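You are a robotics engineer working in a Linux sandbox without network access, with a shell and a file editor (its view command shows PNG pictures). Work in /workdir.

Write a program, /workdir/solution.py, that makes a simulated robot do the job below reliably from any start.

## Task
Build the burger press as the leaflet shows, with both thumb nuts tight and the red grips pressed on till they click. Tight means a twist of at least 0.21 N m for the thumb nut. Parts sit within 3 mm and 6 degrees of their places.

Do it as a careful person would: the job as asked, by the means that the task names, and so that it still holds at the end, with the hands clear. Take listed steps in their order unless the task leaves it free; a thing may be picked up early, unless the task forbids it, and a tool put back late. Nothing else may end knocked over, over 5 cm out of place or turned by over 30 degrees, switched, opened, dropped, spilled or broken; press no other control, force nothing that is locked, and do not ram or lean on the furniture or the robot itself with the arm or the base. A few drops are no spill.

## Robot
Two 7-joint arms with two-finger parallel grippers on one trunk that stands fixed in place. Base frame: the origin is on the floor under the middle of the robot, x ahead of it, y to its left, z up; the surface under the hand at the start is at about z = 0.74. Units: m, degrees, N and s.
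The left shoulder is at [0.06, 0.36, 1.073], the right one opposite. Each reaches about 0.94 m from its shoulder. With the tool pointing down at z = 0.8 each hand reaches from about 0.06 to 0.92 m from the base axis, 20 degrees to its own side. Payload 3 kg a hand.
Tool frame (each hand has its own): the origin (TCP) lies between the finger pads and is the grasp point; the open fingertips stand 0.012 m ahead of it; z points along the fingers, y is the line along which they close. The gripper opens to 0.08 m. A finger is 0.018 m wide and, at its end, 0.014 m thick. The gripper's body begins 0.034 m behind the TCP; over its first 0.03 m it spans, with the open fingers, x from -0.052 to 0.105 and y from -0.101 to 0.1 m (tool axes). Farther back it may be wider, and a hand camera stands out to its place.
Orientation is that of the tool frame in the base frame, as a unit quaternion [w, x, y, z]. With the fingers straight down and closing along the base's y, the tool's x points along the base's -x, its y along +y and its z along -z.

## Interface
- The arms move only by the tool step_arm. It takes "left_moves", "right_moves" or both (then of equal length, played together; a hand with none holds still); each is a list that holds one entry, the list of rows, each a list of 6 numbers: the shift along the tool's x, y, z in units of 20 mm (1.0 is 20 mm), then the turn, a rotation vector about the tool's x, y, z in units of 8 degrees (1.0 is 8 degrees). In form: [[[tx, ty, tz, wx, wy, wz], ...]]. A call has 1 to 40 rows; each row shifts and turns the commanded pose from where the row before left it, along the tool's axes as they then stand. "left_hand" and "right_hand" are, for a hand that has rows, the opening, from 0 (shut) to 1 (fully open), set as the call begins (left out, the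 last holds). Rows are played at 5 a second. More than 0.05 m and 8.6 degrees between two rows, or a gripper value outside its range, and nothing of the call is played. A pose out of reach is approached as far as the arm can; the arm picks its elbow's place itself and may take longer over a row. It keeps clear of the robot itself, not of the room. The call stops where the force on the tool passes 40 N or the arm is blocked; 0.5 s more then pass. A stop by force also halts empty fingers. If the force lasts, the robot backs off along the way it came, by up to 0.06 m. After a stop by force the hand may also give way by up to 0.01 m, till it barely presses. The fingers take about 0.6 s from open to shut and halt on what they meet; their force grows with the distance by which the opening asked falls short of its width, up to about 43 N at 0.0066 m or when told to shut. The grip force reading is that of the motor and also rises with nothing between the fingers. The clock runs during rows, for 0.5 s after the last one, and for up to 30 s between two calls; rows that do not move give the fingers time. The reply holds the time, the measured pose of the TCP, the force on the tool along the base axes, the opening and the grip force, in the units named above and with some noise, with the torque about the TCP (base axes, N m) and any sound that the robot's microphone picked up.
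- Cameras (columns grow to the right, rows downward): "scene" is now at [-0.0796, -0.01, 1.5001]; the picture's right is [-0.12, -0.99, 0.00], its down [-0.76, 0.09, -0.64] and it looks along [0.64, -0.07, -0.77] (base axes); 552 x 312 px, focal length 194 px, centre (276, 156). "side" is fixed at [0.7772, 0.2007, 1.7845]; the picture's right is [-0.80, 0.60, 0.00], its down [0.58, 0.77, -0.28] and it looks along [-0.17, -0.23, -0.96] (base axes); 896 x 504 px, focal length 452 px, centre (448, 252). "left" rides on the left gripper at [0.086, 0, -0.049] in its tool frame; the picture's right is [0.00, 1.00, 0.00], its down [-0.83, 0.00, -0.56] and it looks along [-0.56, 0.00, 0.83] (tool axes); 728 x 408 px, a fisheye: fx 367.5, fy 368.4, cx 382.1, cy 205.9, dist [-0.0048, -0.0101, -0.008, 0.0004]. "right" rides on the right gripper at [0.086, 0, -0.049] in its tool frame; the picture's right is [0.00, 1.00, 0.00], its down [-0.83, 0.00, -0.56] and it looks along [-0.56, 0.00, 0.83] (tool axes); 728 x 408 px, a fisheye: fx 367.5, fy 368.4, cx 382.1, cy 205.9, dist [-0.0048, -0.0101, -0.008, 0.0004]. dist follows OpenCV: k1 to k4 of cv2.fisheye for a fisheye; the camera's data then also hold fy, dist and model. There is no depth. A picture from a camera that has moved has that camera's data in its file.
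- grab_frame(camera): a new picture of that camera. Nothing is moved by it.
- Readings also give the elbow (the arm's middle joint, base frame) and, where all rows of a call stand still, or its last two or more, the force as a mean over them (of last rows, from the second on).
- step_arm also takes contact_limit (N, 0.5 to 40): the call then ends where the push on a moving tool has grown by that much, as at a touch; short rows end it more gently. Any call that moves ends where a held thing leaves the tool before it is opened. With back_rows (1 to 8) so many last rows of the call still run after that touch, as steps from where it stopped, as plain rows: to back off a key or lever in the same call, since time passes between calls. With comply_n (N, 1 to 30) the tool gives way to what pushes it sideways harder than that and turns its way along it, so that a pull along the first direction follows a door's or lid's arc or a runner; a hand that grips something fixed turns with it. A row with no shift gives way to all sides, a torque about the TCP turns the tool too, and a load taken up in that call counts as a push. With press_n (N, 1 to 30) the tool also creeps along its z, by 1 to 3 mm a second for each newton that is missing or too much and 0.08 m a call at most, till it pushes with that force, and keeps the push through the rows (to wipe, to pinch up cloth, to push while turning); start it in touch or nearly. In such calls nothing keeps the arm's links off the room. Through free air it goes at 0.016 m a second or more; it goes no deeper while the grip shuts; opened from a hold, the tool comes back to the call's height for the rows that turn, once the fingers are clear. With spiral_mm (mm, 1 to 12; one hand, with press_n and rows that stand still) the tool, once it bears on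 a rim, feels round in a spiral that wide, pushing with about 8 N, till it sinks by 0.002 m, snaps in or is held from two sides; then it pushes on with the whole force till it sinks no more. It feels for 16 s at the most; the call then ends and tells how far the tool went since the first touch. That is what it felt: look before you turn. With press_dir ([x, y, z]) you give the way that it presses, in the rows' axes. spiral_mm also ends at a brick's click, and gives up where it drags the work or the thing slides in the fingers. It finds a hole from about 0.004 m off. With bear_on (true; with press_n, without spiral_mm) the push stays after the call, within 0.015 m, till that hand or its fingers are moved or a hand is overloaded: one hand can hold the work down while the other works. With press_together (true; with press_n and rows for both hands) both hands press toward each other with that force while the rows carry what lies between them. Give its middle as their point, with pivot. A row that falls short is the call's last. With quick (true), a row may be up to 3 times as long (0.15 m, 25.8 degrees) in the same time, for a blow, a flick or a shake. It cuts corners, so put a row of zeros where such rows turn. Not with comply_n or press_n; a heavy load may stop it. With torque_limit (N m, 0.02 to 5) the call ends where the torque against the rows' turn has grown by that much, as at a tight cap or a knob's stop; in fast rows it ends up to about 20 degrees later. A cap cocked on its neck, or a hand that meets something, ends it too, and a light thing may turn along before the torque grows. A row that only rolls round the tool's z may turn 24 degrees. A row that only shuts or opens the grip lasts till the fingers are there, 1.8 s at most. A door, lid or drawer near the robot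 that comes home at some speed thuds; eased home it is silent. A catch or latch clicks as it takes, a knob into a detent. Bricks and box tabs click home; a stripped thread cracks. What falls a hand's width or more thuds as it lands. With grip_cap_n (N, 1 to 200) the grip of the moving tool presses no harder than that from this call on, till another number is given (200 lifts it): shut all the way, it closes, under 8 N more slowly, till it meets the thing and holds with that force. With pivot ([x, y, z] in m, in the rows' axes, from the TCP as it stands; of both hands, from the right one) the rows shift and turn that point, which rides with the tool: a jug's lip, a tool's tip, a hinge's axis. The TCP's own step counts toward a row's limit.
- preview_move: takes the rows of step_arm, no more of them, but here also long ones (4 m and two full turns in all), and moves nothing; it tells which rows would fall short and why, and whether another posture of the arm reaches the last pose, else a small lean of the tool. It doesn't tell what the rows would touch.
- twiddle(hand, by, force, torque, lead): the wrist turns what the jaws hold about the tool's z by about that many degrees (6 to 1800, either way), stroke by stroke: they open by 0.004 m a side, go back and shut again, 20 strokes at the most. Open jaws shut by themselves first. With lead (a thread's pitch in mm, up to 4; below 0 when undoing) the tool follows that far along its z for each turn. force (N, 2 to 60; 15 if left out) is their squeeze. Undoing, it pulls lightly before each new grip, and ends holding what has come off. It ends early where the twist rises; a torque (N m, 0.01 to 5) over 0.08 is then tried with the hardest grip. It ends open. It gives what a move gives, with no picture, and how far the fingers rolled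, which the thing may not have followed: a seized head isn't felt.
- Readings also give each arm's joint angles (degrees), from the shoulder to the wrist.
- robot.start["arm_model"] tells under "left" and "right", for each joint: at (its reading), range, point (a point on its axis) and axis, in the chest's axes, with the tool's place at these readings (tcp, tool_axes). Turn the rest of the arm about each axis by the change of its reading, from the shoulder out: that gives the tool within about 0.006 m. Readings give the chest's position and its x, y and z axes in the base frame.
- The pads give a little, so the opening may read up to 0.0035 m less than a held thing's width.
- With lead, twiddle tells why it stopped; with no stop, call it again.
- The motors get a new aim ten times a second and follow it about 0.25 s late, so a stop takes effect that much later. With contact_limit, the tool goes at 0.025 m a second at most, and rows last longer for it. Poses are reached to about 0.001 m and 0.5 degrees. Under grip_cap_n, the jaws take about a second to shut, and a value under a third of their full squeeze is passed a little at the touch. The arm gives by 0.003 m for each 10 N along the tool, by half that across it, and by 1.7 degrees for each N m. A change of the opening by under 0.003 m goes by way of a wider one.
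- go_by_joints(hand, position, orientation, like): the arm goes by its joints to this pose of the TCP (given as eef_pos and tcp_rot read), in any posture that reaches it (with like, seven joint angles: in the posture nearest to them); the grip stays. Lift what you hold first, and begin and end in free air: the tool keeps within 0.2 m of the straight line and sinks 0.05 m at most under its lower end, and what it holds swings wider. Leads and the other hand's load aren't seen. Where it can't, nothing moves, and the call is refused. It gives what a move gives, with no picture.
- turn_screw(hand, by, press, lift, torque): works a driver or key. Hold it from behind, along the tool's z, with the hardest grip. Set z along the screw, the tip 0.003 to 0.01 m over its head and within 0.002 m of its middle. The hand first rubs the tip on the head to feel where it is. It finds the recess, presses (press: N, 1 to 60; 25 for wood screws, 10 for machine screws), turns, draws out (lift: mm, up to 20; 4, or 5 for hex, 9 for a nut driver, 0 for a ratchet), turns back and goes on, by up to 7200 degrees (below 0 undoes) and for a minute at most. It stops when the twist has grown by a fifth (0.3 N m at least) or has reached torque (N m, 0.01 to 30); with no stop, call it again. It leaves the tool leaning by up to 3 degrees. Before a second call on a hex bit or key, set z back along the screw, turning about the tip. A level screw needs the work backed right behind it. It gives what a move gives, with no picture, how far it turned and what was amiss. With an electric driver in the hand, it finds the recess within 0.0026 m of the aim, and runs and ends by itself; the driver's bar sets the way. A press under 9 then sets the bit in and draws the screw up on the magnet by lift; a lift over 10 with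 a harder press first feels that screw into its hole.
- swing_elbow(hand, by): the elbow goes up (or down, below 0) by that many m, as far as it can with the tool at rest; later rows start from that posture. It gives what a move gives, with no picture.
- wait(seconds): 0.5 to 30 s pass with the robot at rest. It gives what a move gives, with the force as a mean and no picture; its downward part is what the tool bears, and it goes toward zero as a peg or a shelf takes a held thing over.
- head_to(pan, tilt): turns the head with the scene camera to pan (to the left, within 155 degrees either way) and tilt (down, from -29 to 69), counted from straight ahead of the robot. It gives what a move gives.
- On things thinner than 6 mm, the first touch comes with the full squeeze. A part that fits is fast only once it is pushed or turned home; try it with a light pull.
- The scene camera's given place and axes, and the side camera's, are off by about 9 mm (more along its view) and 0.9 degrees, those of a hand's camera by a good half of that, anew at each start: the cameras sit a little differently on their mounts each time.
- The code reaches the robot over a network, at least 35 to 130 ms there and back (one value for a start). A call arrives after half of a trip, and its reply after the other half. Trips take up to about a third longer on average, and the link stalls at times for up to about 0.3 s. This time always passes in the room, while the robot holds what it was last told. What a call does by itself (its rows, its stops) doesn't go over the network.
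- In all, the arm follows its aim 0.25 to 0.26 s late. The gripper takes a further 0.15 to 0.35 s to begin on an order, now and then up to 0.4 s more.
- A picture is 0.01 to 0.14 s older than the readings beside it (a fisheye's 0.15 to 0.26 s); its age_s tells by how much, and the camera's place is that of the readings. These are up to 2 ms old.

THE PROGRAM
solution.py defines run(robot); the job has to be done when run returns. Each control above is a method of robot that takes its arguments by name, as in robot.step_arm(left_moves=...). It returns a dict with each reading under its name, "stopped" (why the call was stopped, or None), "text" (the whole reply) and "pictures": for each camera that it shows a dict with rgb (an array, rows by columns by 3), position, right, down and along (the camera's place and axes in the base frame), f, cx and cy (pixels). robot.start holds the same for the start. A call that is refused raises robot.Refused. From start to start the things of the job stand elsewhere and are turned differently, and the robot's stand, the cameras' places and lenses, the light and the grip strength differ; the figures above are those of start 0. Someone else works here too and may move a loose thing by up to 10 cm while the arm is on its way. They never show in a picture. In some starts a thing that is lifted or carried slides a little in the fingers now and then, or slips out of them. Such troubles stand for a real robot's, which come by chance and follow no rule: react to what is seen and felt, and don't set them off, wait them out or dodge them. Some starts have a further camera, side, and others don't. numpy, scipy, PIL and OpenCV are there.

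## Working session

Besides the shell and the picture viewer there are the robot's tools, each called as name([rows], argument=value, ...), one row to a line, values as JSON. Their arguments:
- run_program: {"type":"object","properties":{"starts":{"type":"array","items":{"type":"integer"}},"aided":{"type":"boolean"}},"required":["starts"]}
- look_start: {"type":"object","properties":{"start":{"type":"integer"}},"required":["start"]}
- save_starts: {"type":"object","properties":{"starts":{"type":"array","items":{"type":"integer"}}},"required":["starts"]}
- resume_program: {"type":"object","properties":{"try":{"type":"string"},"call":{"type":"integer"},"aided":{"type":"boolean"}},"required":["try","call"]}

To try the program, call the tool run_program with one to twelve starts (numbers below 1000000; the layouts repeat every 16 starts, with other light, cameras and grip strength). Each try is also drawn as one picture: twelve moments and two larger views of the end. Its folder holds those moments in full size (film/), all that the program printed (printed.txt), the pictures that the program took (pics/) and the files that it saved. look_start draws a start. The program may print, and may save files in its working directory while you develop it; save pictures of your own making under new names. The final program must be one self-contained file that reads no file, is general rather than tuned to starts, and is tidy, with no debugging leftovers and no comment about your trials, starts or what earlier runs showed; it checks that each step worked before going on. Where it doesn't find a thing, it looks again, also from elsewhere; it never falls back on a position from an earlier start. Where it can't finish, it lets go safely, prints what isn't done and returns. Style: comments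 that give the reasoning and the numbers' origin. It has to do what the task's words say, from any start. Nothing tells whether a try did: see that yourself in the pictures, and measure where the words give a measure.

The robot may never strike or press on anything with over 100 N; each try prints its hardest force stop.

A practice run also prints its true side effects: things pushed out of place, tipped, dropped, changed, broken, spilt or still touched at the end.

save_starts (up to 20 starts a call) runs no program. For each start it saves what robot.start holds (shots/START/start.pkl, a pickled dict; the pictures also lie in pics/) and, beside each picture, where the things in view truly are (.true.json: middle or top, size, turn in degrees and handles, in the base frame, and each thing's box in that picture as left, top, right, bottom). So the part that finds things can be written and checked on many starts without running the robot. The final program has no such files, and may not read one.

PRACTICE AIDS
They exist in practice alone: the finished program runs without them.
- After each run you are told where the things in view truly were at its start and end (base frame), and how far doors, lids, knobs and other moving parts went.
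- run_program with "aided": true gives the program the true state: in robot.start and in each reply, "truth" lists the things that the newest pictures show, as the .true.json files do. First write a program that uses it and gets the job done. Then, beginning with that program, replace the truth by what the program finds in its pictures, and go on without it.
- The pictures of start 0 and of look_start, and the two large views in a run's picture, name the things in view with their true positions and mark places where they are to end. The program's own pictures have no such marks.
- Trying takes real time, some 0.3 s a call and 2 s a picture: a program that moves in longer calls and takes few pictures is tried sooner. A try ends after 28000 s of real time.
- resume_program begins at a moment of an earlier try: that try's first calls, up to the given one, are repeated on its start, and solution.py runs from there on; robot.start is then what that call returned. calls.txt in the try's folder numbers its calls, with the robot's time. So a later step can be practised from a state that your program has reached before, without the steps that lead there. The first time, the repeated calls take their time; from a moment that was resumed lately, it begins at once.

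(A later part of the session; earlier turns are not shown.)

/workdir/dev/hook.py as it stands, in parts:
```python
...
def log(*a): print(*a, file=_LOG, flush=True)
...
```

View /workdir/view/a.png

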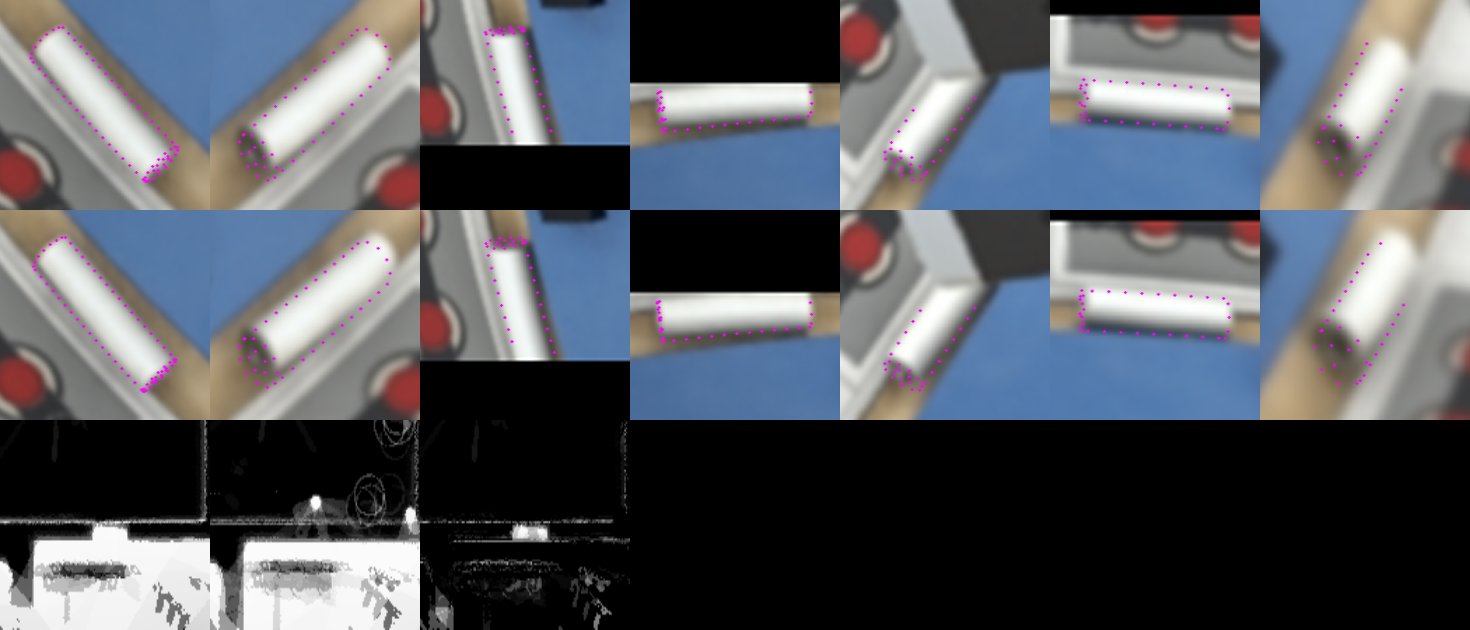

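```bash
cd /workdir; echo == 116; grep -B7 -A4 "passed its limit" runs/030_start116/log.txt | cut -c1-210; echo == 124; grep -B6 "TROUBLE.*all the way" runs/030_start124/log.txt | cut -c1-190; echo == 131; awk '/^PLAN call .* nut/{f=1} f' runs/030_start131/log.txt | grep -E "^(PLAN|TROUBLE|STOCK|  LOOSE)" | cut -c1-170 | head -32
```

```text
== 116
    miss [-0.3, 0.9, -0.9] [-0.2, 0.1, -0.2]
 #65 124.6 r 1 {'contact_limit': 6} [0.5834, -0.2163, 0.7886] F [-1.0, -0.3, -0.2] w 0.0519 j [127, -37, 25, -77] 
    miss [0.4, -0.0, 0.2] [0.5, -0.1, -0.0]
 #66 125.9 r 4 {'contact_limit': 6} [0.5831, -0.2163, 0.7845] F [0.0, -0.1, 0.1] w 0.0519 j [127, -37, 25, -77] stopped in row 4 (right hand): TOUCH
    miss [-0.8, 0.1, 6.4] [-0.1, -0.1, 0.2]
 #67 134.2 r 2 {'press_n': 10, 'spiral_mm': 4} [0.578, -0.2169, 0.7803] F [-0.4, 1.2, 0.9] w 0.0517 j [128, -38, 25, -75] the right tool went since the first touch: [-0.0056, -0.0004, -0.0042] | stopped in row 
  LOWER disc True calls 5 off [-5.4, -0.6, -0.8]
 #68 135.3 r 2 {'right_hand': 0.76} [0.5777, -0.2175, 0.7803] F [0.4, 0.0, -0.8] w 0.0607 j [128, -37, 25, -75] stopped in row 1 (right hand): the force on the tool passed its limit at 40 N (the readings are fr
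 #69 137.3 r 5  [0.5764, -0.2159, 0.8248] F [0.3, -0.5, 0.4] w 0.0618 j [130, -32, 29, -79] 
 #72 140.2 r 6  [0.5772, -0.2171, 0.9113] F [-0.9, -0.2, -0.3] w 0.0618 j [131, -18, 37, -89] 
 #73 141.3 r 2  [0.5154, -0.2504, 0.9151] F [0.2, -0.6, -0.1] w 0.0618 j [145, -4, 32, -100] 
 #76 143.8 r 4  [0.6351, -0.1817, 0.9079] F [0.5, 0.0, 0.6] w 0.0618 j [116, -24, 44, -84] 
== 124
 #456 730.3 r 10 {'right_hand': 0.64} [0.5868, -0.1932, 0.9112] F [0.2, -0.7, 0.4] w 0.0513 j [128, -12, 37, 21] 
 #457 735.2 r 21 {'contact_limit': 6} [0.5857, -0.1926, 0.8066] F [-0.2, -0.8, -0.2] w 0.0513 j [127, -19, 26, 26] 
    miss [-1.0, -1.4, 0.1] [0.3, 0.6, -0.1]
  LOOSE v115 nut moved [0.6, 0.1, 0.0] cred 0.59 
 #460 739.3 r 11 {'contact_limit': 6} [0.5894, -0.1927, 0.7593] F [0.1, 0.1, 0.1] w 0.0513 j [124, -21, 22, 28] stopped in row 11 (right hand): the force on the tool changed by as much as wa
    miss [-0.7, 1.5, 2.6] [0.2, 0.3, 0.1]
TROUBLE the right hand didn't get all the way down
--
 #486 781.5 l 17 {'left_hand': 0.64} [0.5714, -0.1911, 0.9143] F [-1.2, 0.3, 0.2] w 0.0509 j [90, -40, 40, 54] 
 #487 787.2 l 22 {'contact_limit': 6} [0.5715, -0.1887, 0.8063] F [-0.5, -0.4, 0.2] w 0.0509 j [87, -45, 32, 59] 
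    miss [-0.2, 1.0, 0.0] [-0.0, -0.0, -0.1]
  LOOSE v130 nut moved [0.8, 0.1, 0.0] cred 0.64 
 #490 791.4 l 11 {'contact_limit': 6} [0.5874, -0.1938, 0.7605] F [-1.0, 0.3, 0.0] w 0.0509 j [79, -44, 32, 57] stopped in row 11 (left hand): TOUCH
    miss [-2.3, 0.1, 1.0] [-0.2, 0.1, 0.0]
TROUBLE the left hand didn't get all the way down
== 131
PLAN call 410 nut [87.3, -40.8, 74.9] 0.125 right cost 3.3 2.7s tilt 16 pitch -16 at [0.0, 0.0, 19.0] open 0.051 drag 0.000 goal [48.1, -9.8, 85.1]
  LOOSE v104 nut moved [0.3, 0.1, 0.0] cred 0.41 
TROUBLE the nut isn't where it was
  LOOSE v105 nut moved [0.1, 0.3, 0.0] cred 0.26 
STOCK v119 missing {} 7s ba53,-22/4 gr63,-41 gr73,-55 gr45,-42/70 nu84,-52 nu87,-41
PLAN call 442 nut [84.1, -52.2, 75.9] -0.125 right cost 3.4 1.9s tilt 16 pitch 16 at [0.0, 0.0, 19.0] open 0.051 drag 0.000 goal [56.6, -33.3, 85.8]
  LOOSE v120 nut moved [-0.5, 1.0, 0.0] cred 0.60 
  LOOSE v121 nut moved [-0.1, -0.2, -0.0] cred 0.54 
PLAN call 470 nut [87.3, -40.9, 74.9] 0.125 right cost 3.6 0.5s tilt 16 pitch -16 at [0.0, 0.0, 19.0] open 0.051 drag 0.000 goal [48.1, -9.8, 85.1]
  LOOSE v126 nut moved [0.2, 0.8, 0.0] cred 0.47 
TROUBLE the nut isn't where it was
  LOOSE v127 nut moved [0.3, 0.2, 0.0] cred 0.21 
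STOCK v141 missing {} 24s ba53,-22/4 gr63,-41 gr73,-55 gr45,-42/69 nu87,-41
PLAN call 502 nut [87.3, -40.8, 74.9] RELAY right cost 10.4 9.6s tilt 40 pitch 40 at [3.2, 0.0, 19.8] open 0.051 drag 0.000 goal [45.9, 2.9, 74.0]
  LOOSE v142 nut moved [-1.1, -0.1, 0.0] cred 0.68 
TROUBLE the right hand didn't get all the way down
STOCK v156 missing {} 2s ba53,-22/4 gr63,-41 gr73,-55 gr45,-42/71 nu87,-41
PLAN call 533 nut [87.3, -40.9, 74.9] RELAY right cost 13.2 9.3s tilt 16 pitch -16 at [0.0, 0.0, 19.0] open 0.051 drag 0.000 goal [63.0, 1.7, 75.0]
  LOOSE v157 nut moved [0.6, 0.9, 0.0] cred 0.48 
TROUBLE the nut isn't where it was
  LOOSE v158 nut moved [0.4, 0.4, 0.0] cred 0.26 
STOCK v172 missing {} 24s ba53,-22/4 gr63,-41 gr73,-55 gr45,-42/70 nu87,-41
PLAN call 566 nut [87.3, -40.8, 74.9] RELAY right cost 16.5 9.4s tilt 16 pitch -16 at [0.0, 0.0, 19.0] open 0.051 drag 0.000 goal [63.3, 1.4, 75.0]
TROUBLE the nut isn't where it was
  LOOSE v173 nut moved [0.6, 0.1, 0.0] cred 0.23 
STOCK v187 missing {} 23s ba53,-22/4 gr63,-41 gr73,-55 gr45,-42/71 nu87,-41
PLAN call 597 nut [87.3, -40.9, 74.9] RELAY right cost 18.9 8.8s tilt 40 pitch 40 at [3.2, 0.0, 22.8] open 0.051 drag 0.000 goal [45.9, 2.9, 74.0]
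  LOOSE v188 nut moved [-0.8, -0.2, 0.0] cred 0.70 
  LOOSE v189 nut moved [-0.7, 0.0, -0.0] cred 0.56 
  LOOSE v191 nut moved [-0.5, 0.2, -0.0] cred 0.76 
PLAN call 616 nut [45.8, 2.9, 74.9] 0.125 right cost 1.9 1.7s tilt 0 pitch -0 at [0.0, 0.0, 16.0] open 0.051 drag 0.000 goal [48.1, -9.8, 85.1]
  LOOSE v192 nut moved [0.8, -0.4, -0.0] cred 0.60 
```

```bash
cd /workdir && awk '/^PLAN call 5[0-9] /{f=1} /^PLAN call 8[0-9] /{f=0} f' runs/030_start116/log.txt | grep -E "^(PLAN|  [A-Z])| #6[678] " | cut -c1-400; echo; python3 - <<'E'
import glob,re
out=[]
for f in sorted(glob.glob('/workdir/runs/02[1345]_*/log.txt')+glob.glob('/workdir/runs/030_*/log.txt')):
    k=0; prev=''
    for l in open(f):
        if l.startswith('PLAN'): k=0
        if l.startswith('  LOOSE'):
            k+=1; m=re.match(r'  LOOSE v(\d+) (\w+) moved \[(.*)\] cred (\S+)',l)
            if m and float(m[4])<.36 and not f.split('/')[-2].endswith('120'): out.append((k,m[2],float(m[4]),f.split('/')[-2][-3:].strip('t'),'T' if prev.startswith('TROUBLE') else ''))
        prev=l
for k in (1,2,3): print(k,' '.join(f'{x[1][:2]}{x[2]:.2f}({x[3]}{x[4]})' for x in sorted(out,key=lambda x:x[2]) if x[0]==k))
E
```

```text
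PLAN call 50 disc [58.5, 2.3, 75.5] -0.078 right cost 3.7 3.7s tilt 0 pitch -0 at [0.0, 0.0, 13.7] open 0.072 drag 0.000 goal [58.3, -21.6, 76.8]
  LOOSE v21 disc moved [0.9, 2.0, -0.0] cred 0.60 
  LOOSE v22 disc moved [-1.4, -1.6, 0.0] cred 0.66 
  HOLD v23 disc  foot by [-1.1, 0.5, -0.0] [0.0, -0.0, 0.0] agr 0.65 
  PRESS v23 True moved [-0.0, -0.1, -0.4] [0.0, 0.0, -0.1] agr 0.69 
  AIM off seat [0.0, 0.0, 0.0]
 #66 125.9 r 4 {'contact_limit': 6} [0.5831, -0.2163, 0.7845] F [0.0, -0.1, 0.1] w 0.0519 j [127, -37, 25, -77] stopped in row 4 (right hand): TOUCH
 #67 134.2 r 2 {'press_n': 10, 'spiral_mm': 4} [0.578, -0.2169, 0.7803] F [-0.4, 1.2, 0.9] w 0.0517 j [128, -38, 25, -75] the right tool went since the first touch: [-0.0056, -0.0004, -0.0042] | stopped in row 2 (right hand): it sank and bears again, or is held from two sides; the commanded pose is now the measured one
  LOWER disc True calls 5 off [-5.4, -0.6, -0.8]
 #68 135.3 r 2 {'right_hand': 0.76} [0.5777, -0.2175, 0.7803] F [0.4, 0.0, -0.8] w 0.0607 j [128, -37, 25, -75] stopped in row 1 (right hand): the force on the tool passed its limit at 40 N (the readings are from after the stop); the commanded pose is now the me
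  BASE v26 True moved [-5.0, 0.2, -0.1] [0.0, 0.0, -0.6] agr 0.62 
  SEATED v26 disc -0.078 True [-0.7, 0.2, 0.8] agr 0.82 
PLAN call 78 disc [80.3, 20.4, 75.5] 0.078 left cost 6.3 1.4s tilt 16 pitch 16 at [0.0, 0.0, 16.5] open 0.072 drag 0.000 goal [44.5, -13.6, 76.0]
  LOOSE v27 disc moved [0.3, 0.2, -0.0] cred 0.83 
  LOOSE v28 disc moved [-0.0, -0.2, 0.0] cred 0.76 
  HOLD v29 disc  foot by [-0.0, 0.4, -0.0] [0.0, 0.0, 0.0] agr 0.54 
  PRESS v29 True moved [0.9, -0.8, 0.0] [-0.0, -0.0, 0.1] agr 0.56 
  AIM off seat [0.0, 0.0, 0.0]
  LOWER disc True calls 4 off [-0.2, 0.5, 0.5]
  BASE v32 True moved [0.2, 0.1, 0.2] [-0.0, -0.0, -0.0] agr 0.58 
  SEATED v32 disc 0.078 True [0.8, -0.2, 0.7] agr 0.72 
PLAN call 108 ring [60.8, 11.4, 77.0] -0.078 right cost 2.2 6.1s tilt 8 pitch 8 at [0.0, 0.0, 38.0] open 0.079 drag 0.000 goal [57.9, -21.7, 76.8]
  LOOSE v33 ring moved [-0.7, 0.7, 0.0] cred 0.64 
  LOOSE v34 ring moved [-0.2, 0.0, 0.0] cred 0.59 
  HOLD v35 ring  foot by [-0.1, 0.4, -0.0] [-0.0, -0.0, -0.1] agr 0.62 
  PRESS v35 True moved [-0.7, 0.8, -0.0] [0.0, 0.0, -0.0] agr 0.65 
  AIM off seat [0.1, -0.0, 0.0]
  LOWER ring True calls 5 off [0.5, -0.1, -0.1]
  BASE v38 True moved [-0.7, -0.2, -0.0] [0.1, -0.1, -0.0] agr 0.62 
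  SEATED v38 ring -0.078 True [-1.1, -0.4, 1.2] agr 0.73 
PLAN call 140 ring [71.0, 13.7, 77.0] 0.078 left cost 2.2 3.0s tilt 8 pitch 8 at [0.0, 0.0, 38.0] open 0.079 drag 0.000 goal [44.4, -13.6, 76.1]
  LOOSE v39 ring moved [0.1, 0.4, -0.0] cred 0.60 
  LOOSE v40 ring moved [0.1, 0.1, -0.0] cred 0.59 
  HOLD v41 ring  foot by [0.1, 0.5, 0.0] [0.0, -0.0, 0.0] agr 0.60 
  PRESS v41 True moved [1.1, -0.8, -0.0] [-0.0, -0.0, 0.1] agr 0.56 
  AIM off seat [-0.3, 0.4, -0.0]
  LOWER ring True calls 4 off [-0.3, 0.2, 1.3]
  BASE v44 True moved [0.1, -0.0, 0.5] [0.6, 0.0, 0.2] agr 0.54 
  SEATED v44 ring 0.078 True [1.3, -0.5, -0.7] agr 0.58 
PLAN call 169 ring [79.3, 10.6, 77.0] 0.0 left cost 2.3 1.0s tilt 8 pitch -8 at [0.0, 0.0, 38.0] open 0.079 drag 0.000 goal [51.2, -17.7, 76.5]
  LOOSE v45 ring moved [0.4, 0.6, -0.0] cred 0.58 
  LOOSE v46 ring moved [0.0, -0.0, -0.0] cred 0.58 
  HOLD v47 ring  foot by [-0.4, 0.3, -0.0] [0.0, 0.0, -0.1] agr 0.56 
  PRESS v47 True moved [0.2, 0.1, -0.4] [0.0, 0.0, -0.6] agr 0.52 
  AIM off seat [-0.3, -0.4, -0.0]
  LOWER ring True calls 4 off [0.0, -0.4, 0.8]
  BASE v50 True moved [-0.6, 0.6, 0.4] [-0.5, 0.2, 0.5] agr 0.48 
  SEATED v50 ring 0.0 True [-0.1, 0.5, -0.6] agr 0.63 
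PLAN call 197 plunger [67.7, -39.8, 79.6] 0.0 right cost 1.9 2.7s tilt 0 pitch -0 at [0.0, 0.0, 70.0] open 0.032 drag 0.000 goal [51.1, -17.6, 77.5]
  LOOSE v51 plunger moved [0.4, 0.7, 0.0] cred 0.66 
  LOOSE v52 plunger moved [-0.2, 0.0, 0.0] cred 0.63 
  BASE v66 True moved [0.0, -0.3, 0.1] [0.2, -0.3, 0.0] agr 0.57 
PLAN call 234 plunger [67.5, -39.7, 79.7] 0.0 right cost 1.9 2.8s tilt 0 pitch -0 at [0.0, 0.0, 70.0] open 0.032 drag 0.000 goal [51.2, -17.7, 77.5]
  LOOSE v67 plunger moved [-0.1, 0.6, 0.0] cred 0.67 
  LOOSE v68 plunger moved [0.1, -0.0, 0.0] cred 0.59 
  HOLD v69 plunger  foot by [-0.4, 0.4, 0.0] [-0.0, 0.0, -0.0] agr 0.63 
  PRESS v69 True moved [-0.3, 0.1, 0.4] [-0.0, 0.0, 0.0] agr 0.58 
  AIM off seat [-0.4, -0.5, -0.0]
  LOWER plunger True calls 4 off [1.5, 0.9, 0.7]
  BASE v72 True moved [0.1, 0.3, -0.2] [-0.1, 0.0, 0.0] agr 0.55 
  SEATED v72 plunger 0.0 True [-1.1, 0.1, 0.5] agr 0.55 
PLAN call 262 plunger [82.8, -39.6, 79.7] 0.078 right cost 2.0 2.5s tilt 0 pitch -0 at [0.0, 0.0, 83.0] open 0.032 drag 0.000 goal [44.5, -13.6, 77.2]
  LOOSE v73 plunger moved [-0.1, 0.7, 0.0] cred 0.67 
  LOOSE v74 plunger moved [0.0, 0.0, 0.0] cred 0.59 
  HOLD v75 plunger  foot by [-0.6, 0.4, -0.0] [-0.0, 0.0, 0.0] agr 0.62 
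  PRESS v75 True moved [-0.6, -0.6, -0.0] [0.0, 0.0, -0.3] agr 0.54 
  AIM off seat [-0.4, 0.2, -0.0]
  LOWER plunger True calls 5 off [0.6, -0.3, 0.8]
  BASE v78 True moved [0.8, 0.2, -0.4] [0.1, -0.1, 0.6] agr 0.55 
  SEATED v78 plunger 0.078 True [-0.0, 1.2, 0.8] agr 0.56 
PLAN call 292 plunger [84.7, -49.1, 79.6] -0.078 right cost 2.2 0.6s tilt 8 pitch -8 at [0.0, 0.0, 83.0] open 0.032 drag 0.000 goal [57.9, -21.6, 77.8]
  LOOSE v79 plunger moved [0.7, -0.1, 0.0] cred 0.70 
  LOOSE v80 plunger moved [-0.0, -0.1, 0.0] cred 0.63 
  HOLD v81 plunger  foot by [-0.3, 0.5, -0.0] [-0.0, 0.0, 0.2] agr 0.64 
  PRESS v81 True moved [-0.7, 0.3, -0.4] [0.0, 0.0, -0.2] agr 0.51 
  AIM off seat [0.5, -0.4, 0.0]
  LOWER plunger True calls 4 off [0.8, 0.2, 1.3]
  BASE v84 True moved [0.3, 0.1, -0.0] [-0.3, 0.2, -0.2] agr 0.52 
  SEATED v84 plunger -0.078 True [-1.1, 0.5, 0.9] agr 0.58 
PLAN call 320 tube [70.9, -13.6, 78.5] -0.125 right cost 2.5 4.5s tilt 0 pitch -0 at [0.0, 0.0, 68.0] open 0.040 drag 0.000 goal [61.8, -24.1, 78.6]
  LOOSE v85 tube moved [-0.2, 0.6, -0.0] cred 0.71 
  LOOSE v86 tube moved [0.1, 0.1, -0.0] cred 0.65 
  HOLD v87 tube  foot by [-0.4, 0.3, 0.0] [-0.0, -0.0, -0.0] agr 0.54 
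  PRESS v87 True moved [-0.0, -0.2, -0.4] [0.0, 0.0, -0.0] agr 0.50 
  AIM off seat [0.0, 0.0, 0.0]
  LOWER tube True calls 4 off [-0.4, -0.2, 1.5]
  BASE v90 True moved [-0.1, 0.2, 0.6] [-0.1, -0.1, 0.0] agr 0.48 
  SEATED v90 tube -0.125 True [0.2, 1.0, 0.1] agr 0.68 
PLAN call 348 tube [62.6, 27.9, 75.0] RELAY left cost 11.6 12.5s tilt 42 pitch -48 at [-6.7, 0.0, 67.0] open 0.040 drag 0.000 goal [60.0, 14.6, 75.0]
  LOOSE v91 tube moved [0.2, -0.1, -0.2] cred 0.76 
  LOOSE v92 tube moved [0.2, 0.1, -0.5] cred 0.78 
  HOLD v93 tube  foot by [1.0, 0.9, 0.0] [0.2, -0.0, -0.2] agr 0.47 
  LOOSE v94 tube moved [-1.5, -1.4, -0.0] cred 0.47 
PLAN call 370 tube [59.9, 14.5, 78.5] 0.125 left cost 2.4 3.5s tilt 0 pitch -0 at [0.0, 0.0, 68.0] open 0.040 drag 0.000 goal [40.4, -11.2, 77.5]
  LOOSE v95 tube moved [0.1, 1.6, -0.0] cred 0.84 
  LOOSE v96 tube moved [0.1, -0.2, -0.0] cred 0.80 
  HOLD v97 tube  foot by [-0.6, 0.1, 0.0] [-0.0, -0.0, -0.0] agr 0.56 
  PRESS v97 True moved [1.2, -1.6, -0.1] [-0.0, -0.0, 0.2] agr 0.45 
  AIM off seat [0.0, 0.0, 0.0]
  LOWER tube True calls 4 off [-1.1, 1.1, 1.4]
  BASE v100 True moved [0.2, 0.3, 0.0] [0.2, 0.1, -0.1] agr 0.43 
  SEATED v100 tube 0.125 True [1.2, -0.3, 0.9] agr 0.52 
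PLAN call 399 bar [81.8, -17.0, 75.6] 0.0 right cost 6.9 0.5s tilt 0 pitch -0 at [-15.0, 0.0, 13.7] open 0.070 drag 0.016 goal [51.0, -17.7, 83.4]
  LOOSE v101 bar moved [-0.8, 1.2, 0.0] cred 0.85 
  LOOSE v102 bar moved [-0.0, -0.0, 0.0] cred 0.73 
  HOLD v104 bar  foot by [-0.8, 0.4, -0.0] [0.0, -0.0, -0.3] agr 0.72 
  BASE v104 True moved [-0.8, 0.3, -0.0] [0.1, 0.2, -0.1] agr 0.46 
  AIM off seat [0.0, 0.0, 0.0]
  BEAR [-2.56  0.02]
  BEAR [-1.96  0.02]
  LOWER bar True calls 7 off [-0.2, -0.0, 0.4]
  BASE v107 True moved [-0.3, 0.3, -0.3] [-0.4, -0.2, 0.1] agr 0.48 
  SEATED v107 bar 0.0 True [-0.2, -0.3, 1.2] agr 0.77 
PLAN call 438 nut [59.7, -33.3, 75.9] 0.125 right cost 1.8 3.9s tilt 0 pitch -0 at [0.0, 0.0, 16.0] open 0.051 drag 0.000 goal [40.1, -11.2, 84.8]
  LOOSE v108 nut moved [-0.2, 0.6, 0.0] cred 0.66 
  LOOSE v109 nut moved [-0.2, 0.1, 0.0] cred 0.62 
  HOLD v110 nut  foot by [-1.0, 0.5, 0.0] [0.0, 0.0, 0.0] agr 0.57 
  PRESS v110 True moved [0.3, 1.4, 0.4] [0.0, 0.0, -0.2] agr 0.55 
  AIM off seat [0.0, 0.0, 0.0]
  LOWER nut True calls 5 off [-0.4, 0.4, 0.3]
  BASE v113 True moved [-0.3, -2.2, 1.5] [0.8, 0.4, -0.3] agr 0.55 
  SEATED v113 nut 0.125 True [0.1, 1.2, 7.5] agr 0.61 
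PLAN call 467 nut [76.8, -25.7, 75.9] -0.125 right cost 2.1 1.0s tilt 0 pitch -0 at [0.0, 0.0, 16.0] open 0.051 drag 0.000 goal [61.4, -24.1, 86.2]
  LOOSE v114 nut moved [-0.1, 0.5, -0.0] cred 0.61 
  LOOSE v115 nut moved [-0.0, 0.1, 0.0] cred 0.64 
  HOLD v116 nut  foot by [-1.1, 0.5, 0.0] [0.0, 0.0, 0.0] agr 0.56 
  PRESS v116 True moved [-0.0, 0.2, -0.5] [-0.0, -0.0, 0.2] agr 0.44 
  AIM off seat [0.0, 0.0, 0.0]
  LOWER nut True calls 5 off [0.1, 0.3, -2.2]
  BASE v119 True moved [-0.3, 1.3, -0.9] [-0.6, -0.5, 0.1] agr 0.53 
  SEATED v119 nut -0.125 True [-0.1, 0.4, 7.4] agr 0.59 
  PRESS v120 True moved [1.1, 0.4, 0.4] [0.0, 0.0, -0.1] agr 0.62 
  TWIST -0.01 grip 0.0
  TWIST 0.18 grip 23.1
  TWIST 0.41 grip 22.7
  TWIST 0.36 grip 23.3
  TWIST 0.15 grip 23.7
  TWIST 0.12 grip 23.0
  TWIST 0.25 grip 23.3
  TWIST 0.19 grip 23.1
  TWIST 0.29 grip 23.4
  TWIST 0.19 grip 23.0
  TWIST 0.18 grip 22.7
  BASE v123 True moved [-0.1, -0.3, 0.2] [0.1, -0.0, -0.2] agr 0.53 
  SEATED v123 nut -0.125 True [0.4, -0.4, -0.5] agr 0.51 
  PRESS v124 True moved [-0.9, -0.1, 0.0] [-0.0, -0.0, 0.3] agr 0.56 
  TWIST -0.01 grip 0.0
  TWIST 0.30 grip 23.0
  TWIST 0.43 grip 23.1
  TWIST 0.25 grip 22.3
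  TWIST 0.14 grip 22.7
  TWIST 0.41 grip 22.8
  TWIST 0.15 grip 22.8
  TWIST 0.05 grip 23.0
  TWIST 0.31 grip 23.3
  TWIST 0.14 grip 23.2
  TWIST 0.25 grip 23.1
  BASE v127 True moved [-0.2, 0.3, -0.3] [0.1, -0.1, -0.1] agr 0.47 
  SEATED v127 nut 0.125 True [0.3, 0.8, -0.3] agr 0.54 
PLAN call 565 grip [62.4, -50.3, 76.6] 0.078 right cost 2.0 9.5s tilt 0 pitch -0 at [0.0, 0.0, 25.0] open 0.056 drag 0.000 goal [44.1, -13.4, 85.4]
  LOOSE v128 grip moved [0.1, 0.4, 0.0] cred 0.80 
  LOOSE v129 grip moved [-0.1, 0.3, 0.0] cred 0.69 
  HOLD v130 grip  foot by [-0.1, 0.3, -0.0] [-0.0, -0.0, 0.0] agr 0.63 
  PRESS v130 True moved [-0.5, -0.6, -0.0] [-0.0, -0.0, 0.1] agr 0.50 
  AIM off seat [-0.7, 0.0, -0.0]
  LOWER grip True calls 4 off [0.0, -0.2, 0.0]
  BASE v133 True moved [0.4, 0.1, 0.4] [-0.2, 0.2, 0.2] agr 0.53 
  SEATED v133 grip 0.078 True [-0.3, 0.5, 0.2] agr 0.72 
PLAN call 592 grip [60.2, -56.4, 76.6] -0.078 right cost 2.1 3.0s tilt 0 pitch -0 at [0.0, 0.0, 25.0] open 0.056 drag 0.000 goal [57.4, -21.6, 86.0]
  LOOSE v134 grip moved [0.0, 0.9, 0.0] cred 0.74 
  LOOSE v135 grip moved [0.0, 0.1, 0.0] cred 0.66 
  HOLD v136 grip  foot by [-0.4, 0.4, -0.0] [0.0, -0.0, -0.0] agr 0.61 
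  PRESS v136 True moved [-0.3, 0.1, -0.4] [0.0, 0.0, -0.3] agr 0.57 
  AIM off seat [0.0, 0.1, -0.0]
  LOWER grip True calls 4 off [-0.0, -0.3, -0.3]
  BASE v139 True moved [0.0, 0.4, 0.1] [-0.2, -0.1, 0.1] agr 0.52 
  SEATED v139 grip -0.078 True [-0.7, 0.7, 0.2] agr 0.70 
PLAN call 619 grip [70.9, -53.8, 76.6] 0.0 right cost 2.2 3.4s tilt 0 pitch -0 at [0.0, 0.0, 25.0] open 0.056 drag 0.000 goal [50.7, -17.5, 85.7]
  LOOSE v140 grip moved [0.4, 0.4, 0.0] cred 0.79 
  LOOSE v141 grip moved [0.1, -0.0, 0.0] cred 0.71 
  HOLD v142 grip  foot by [-0.5, 0.5, -0.0] [0.0, -0.0, -0.0] agr 0.61 
  PRESS v142 True moved [0.3, 0.1, -0.0] [-0.0, -0.0, 0.0] agr 0.56 
  AIM off seat [-0.2, 0.2, -0.0]
  LOWER grip True calls 4 off [0.8, 1.0, 0.2]
  BASE v145 True moved [-0.1, -0.2, -0.0] [0.1, 0.1, -0.0] agr 0.54 
  SEATED v145 grip 0.0 True [0.4, -0.0, 0.2] agr 0.70 

1 di0.00(70T) di0.00(71T) di0.00(77T) di0.00(78T) di0.00(79T) gr0.00(91T) di0.00(109T) nu0.00(110T) nu0.00(113T) di0.00(124T) ri0.05(82T) ri0.17(95T) gr0.19(91T) gr0.21(88T) gr0.21(91T) nu0.23(131T) tu0.24(123T) gr0.25(88T) gr0.27(88T) gr0.29(91) tu0.33(117) tu0.34(69) tu0.35(89)
2 di0.00(71T) di0.00(71T) di0.00(71T) di0.00(71T) di0.00(71T) di0.00(71T) di0.00(96T) di0.00(119T) nu0.21(131T) nu0.26(131T) nu0.26(131T) gr0.27(91T) tu0.28(117) gr0.29(91) tu0.30(69T) gr0.30(91) gr0.30(91) nu0.32(69T) nu0.34(98) nu0.35(67)
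3 gr0.11(91T) gr0.14(91T)
```

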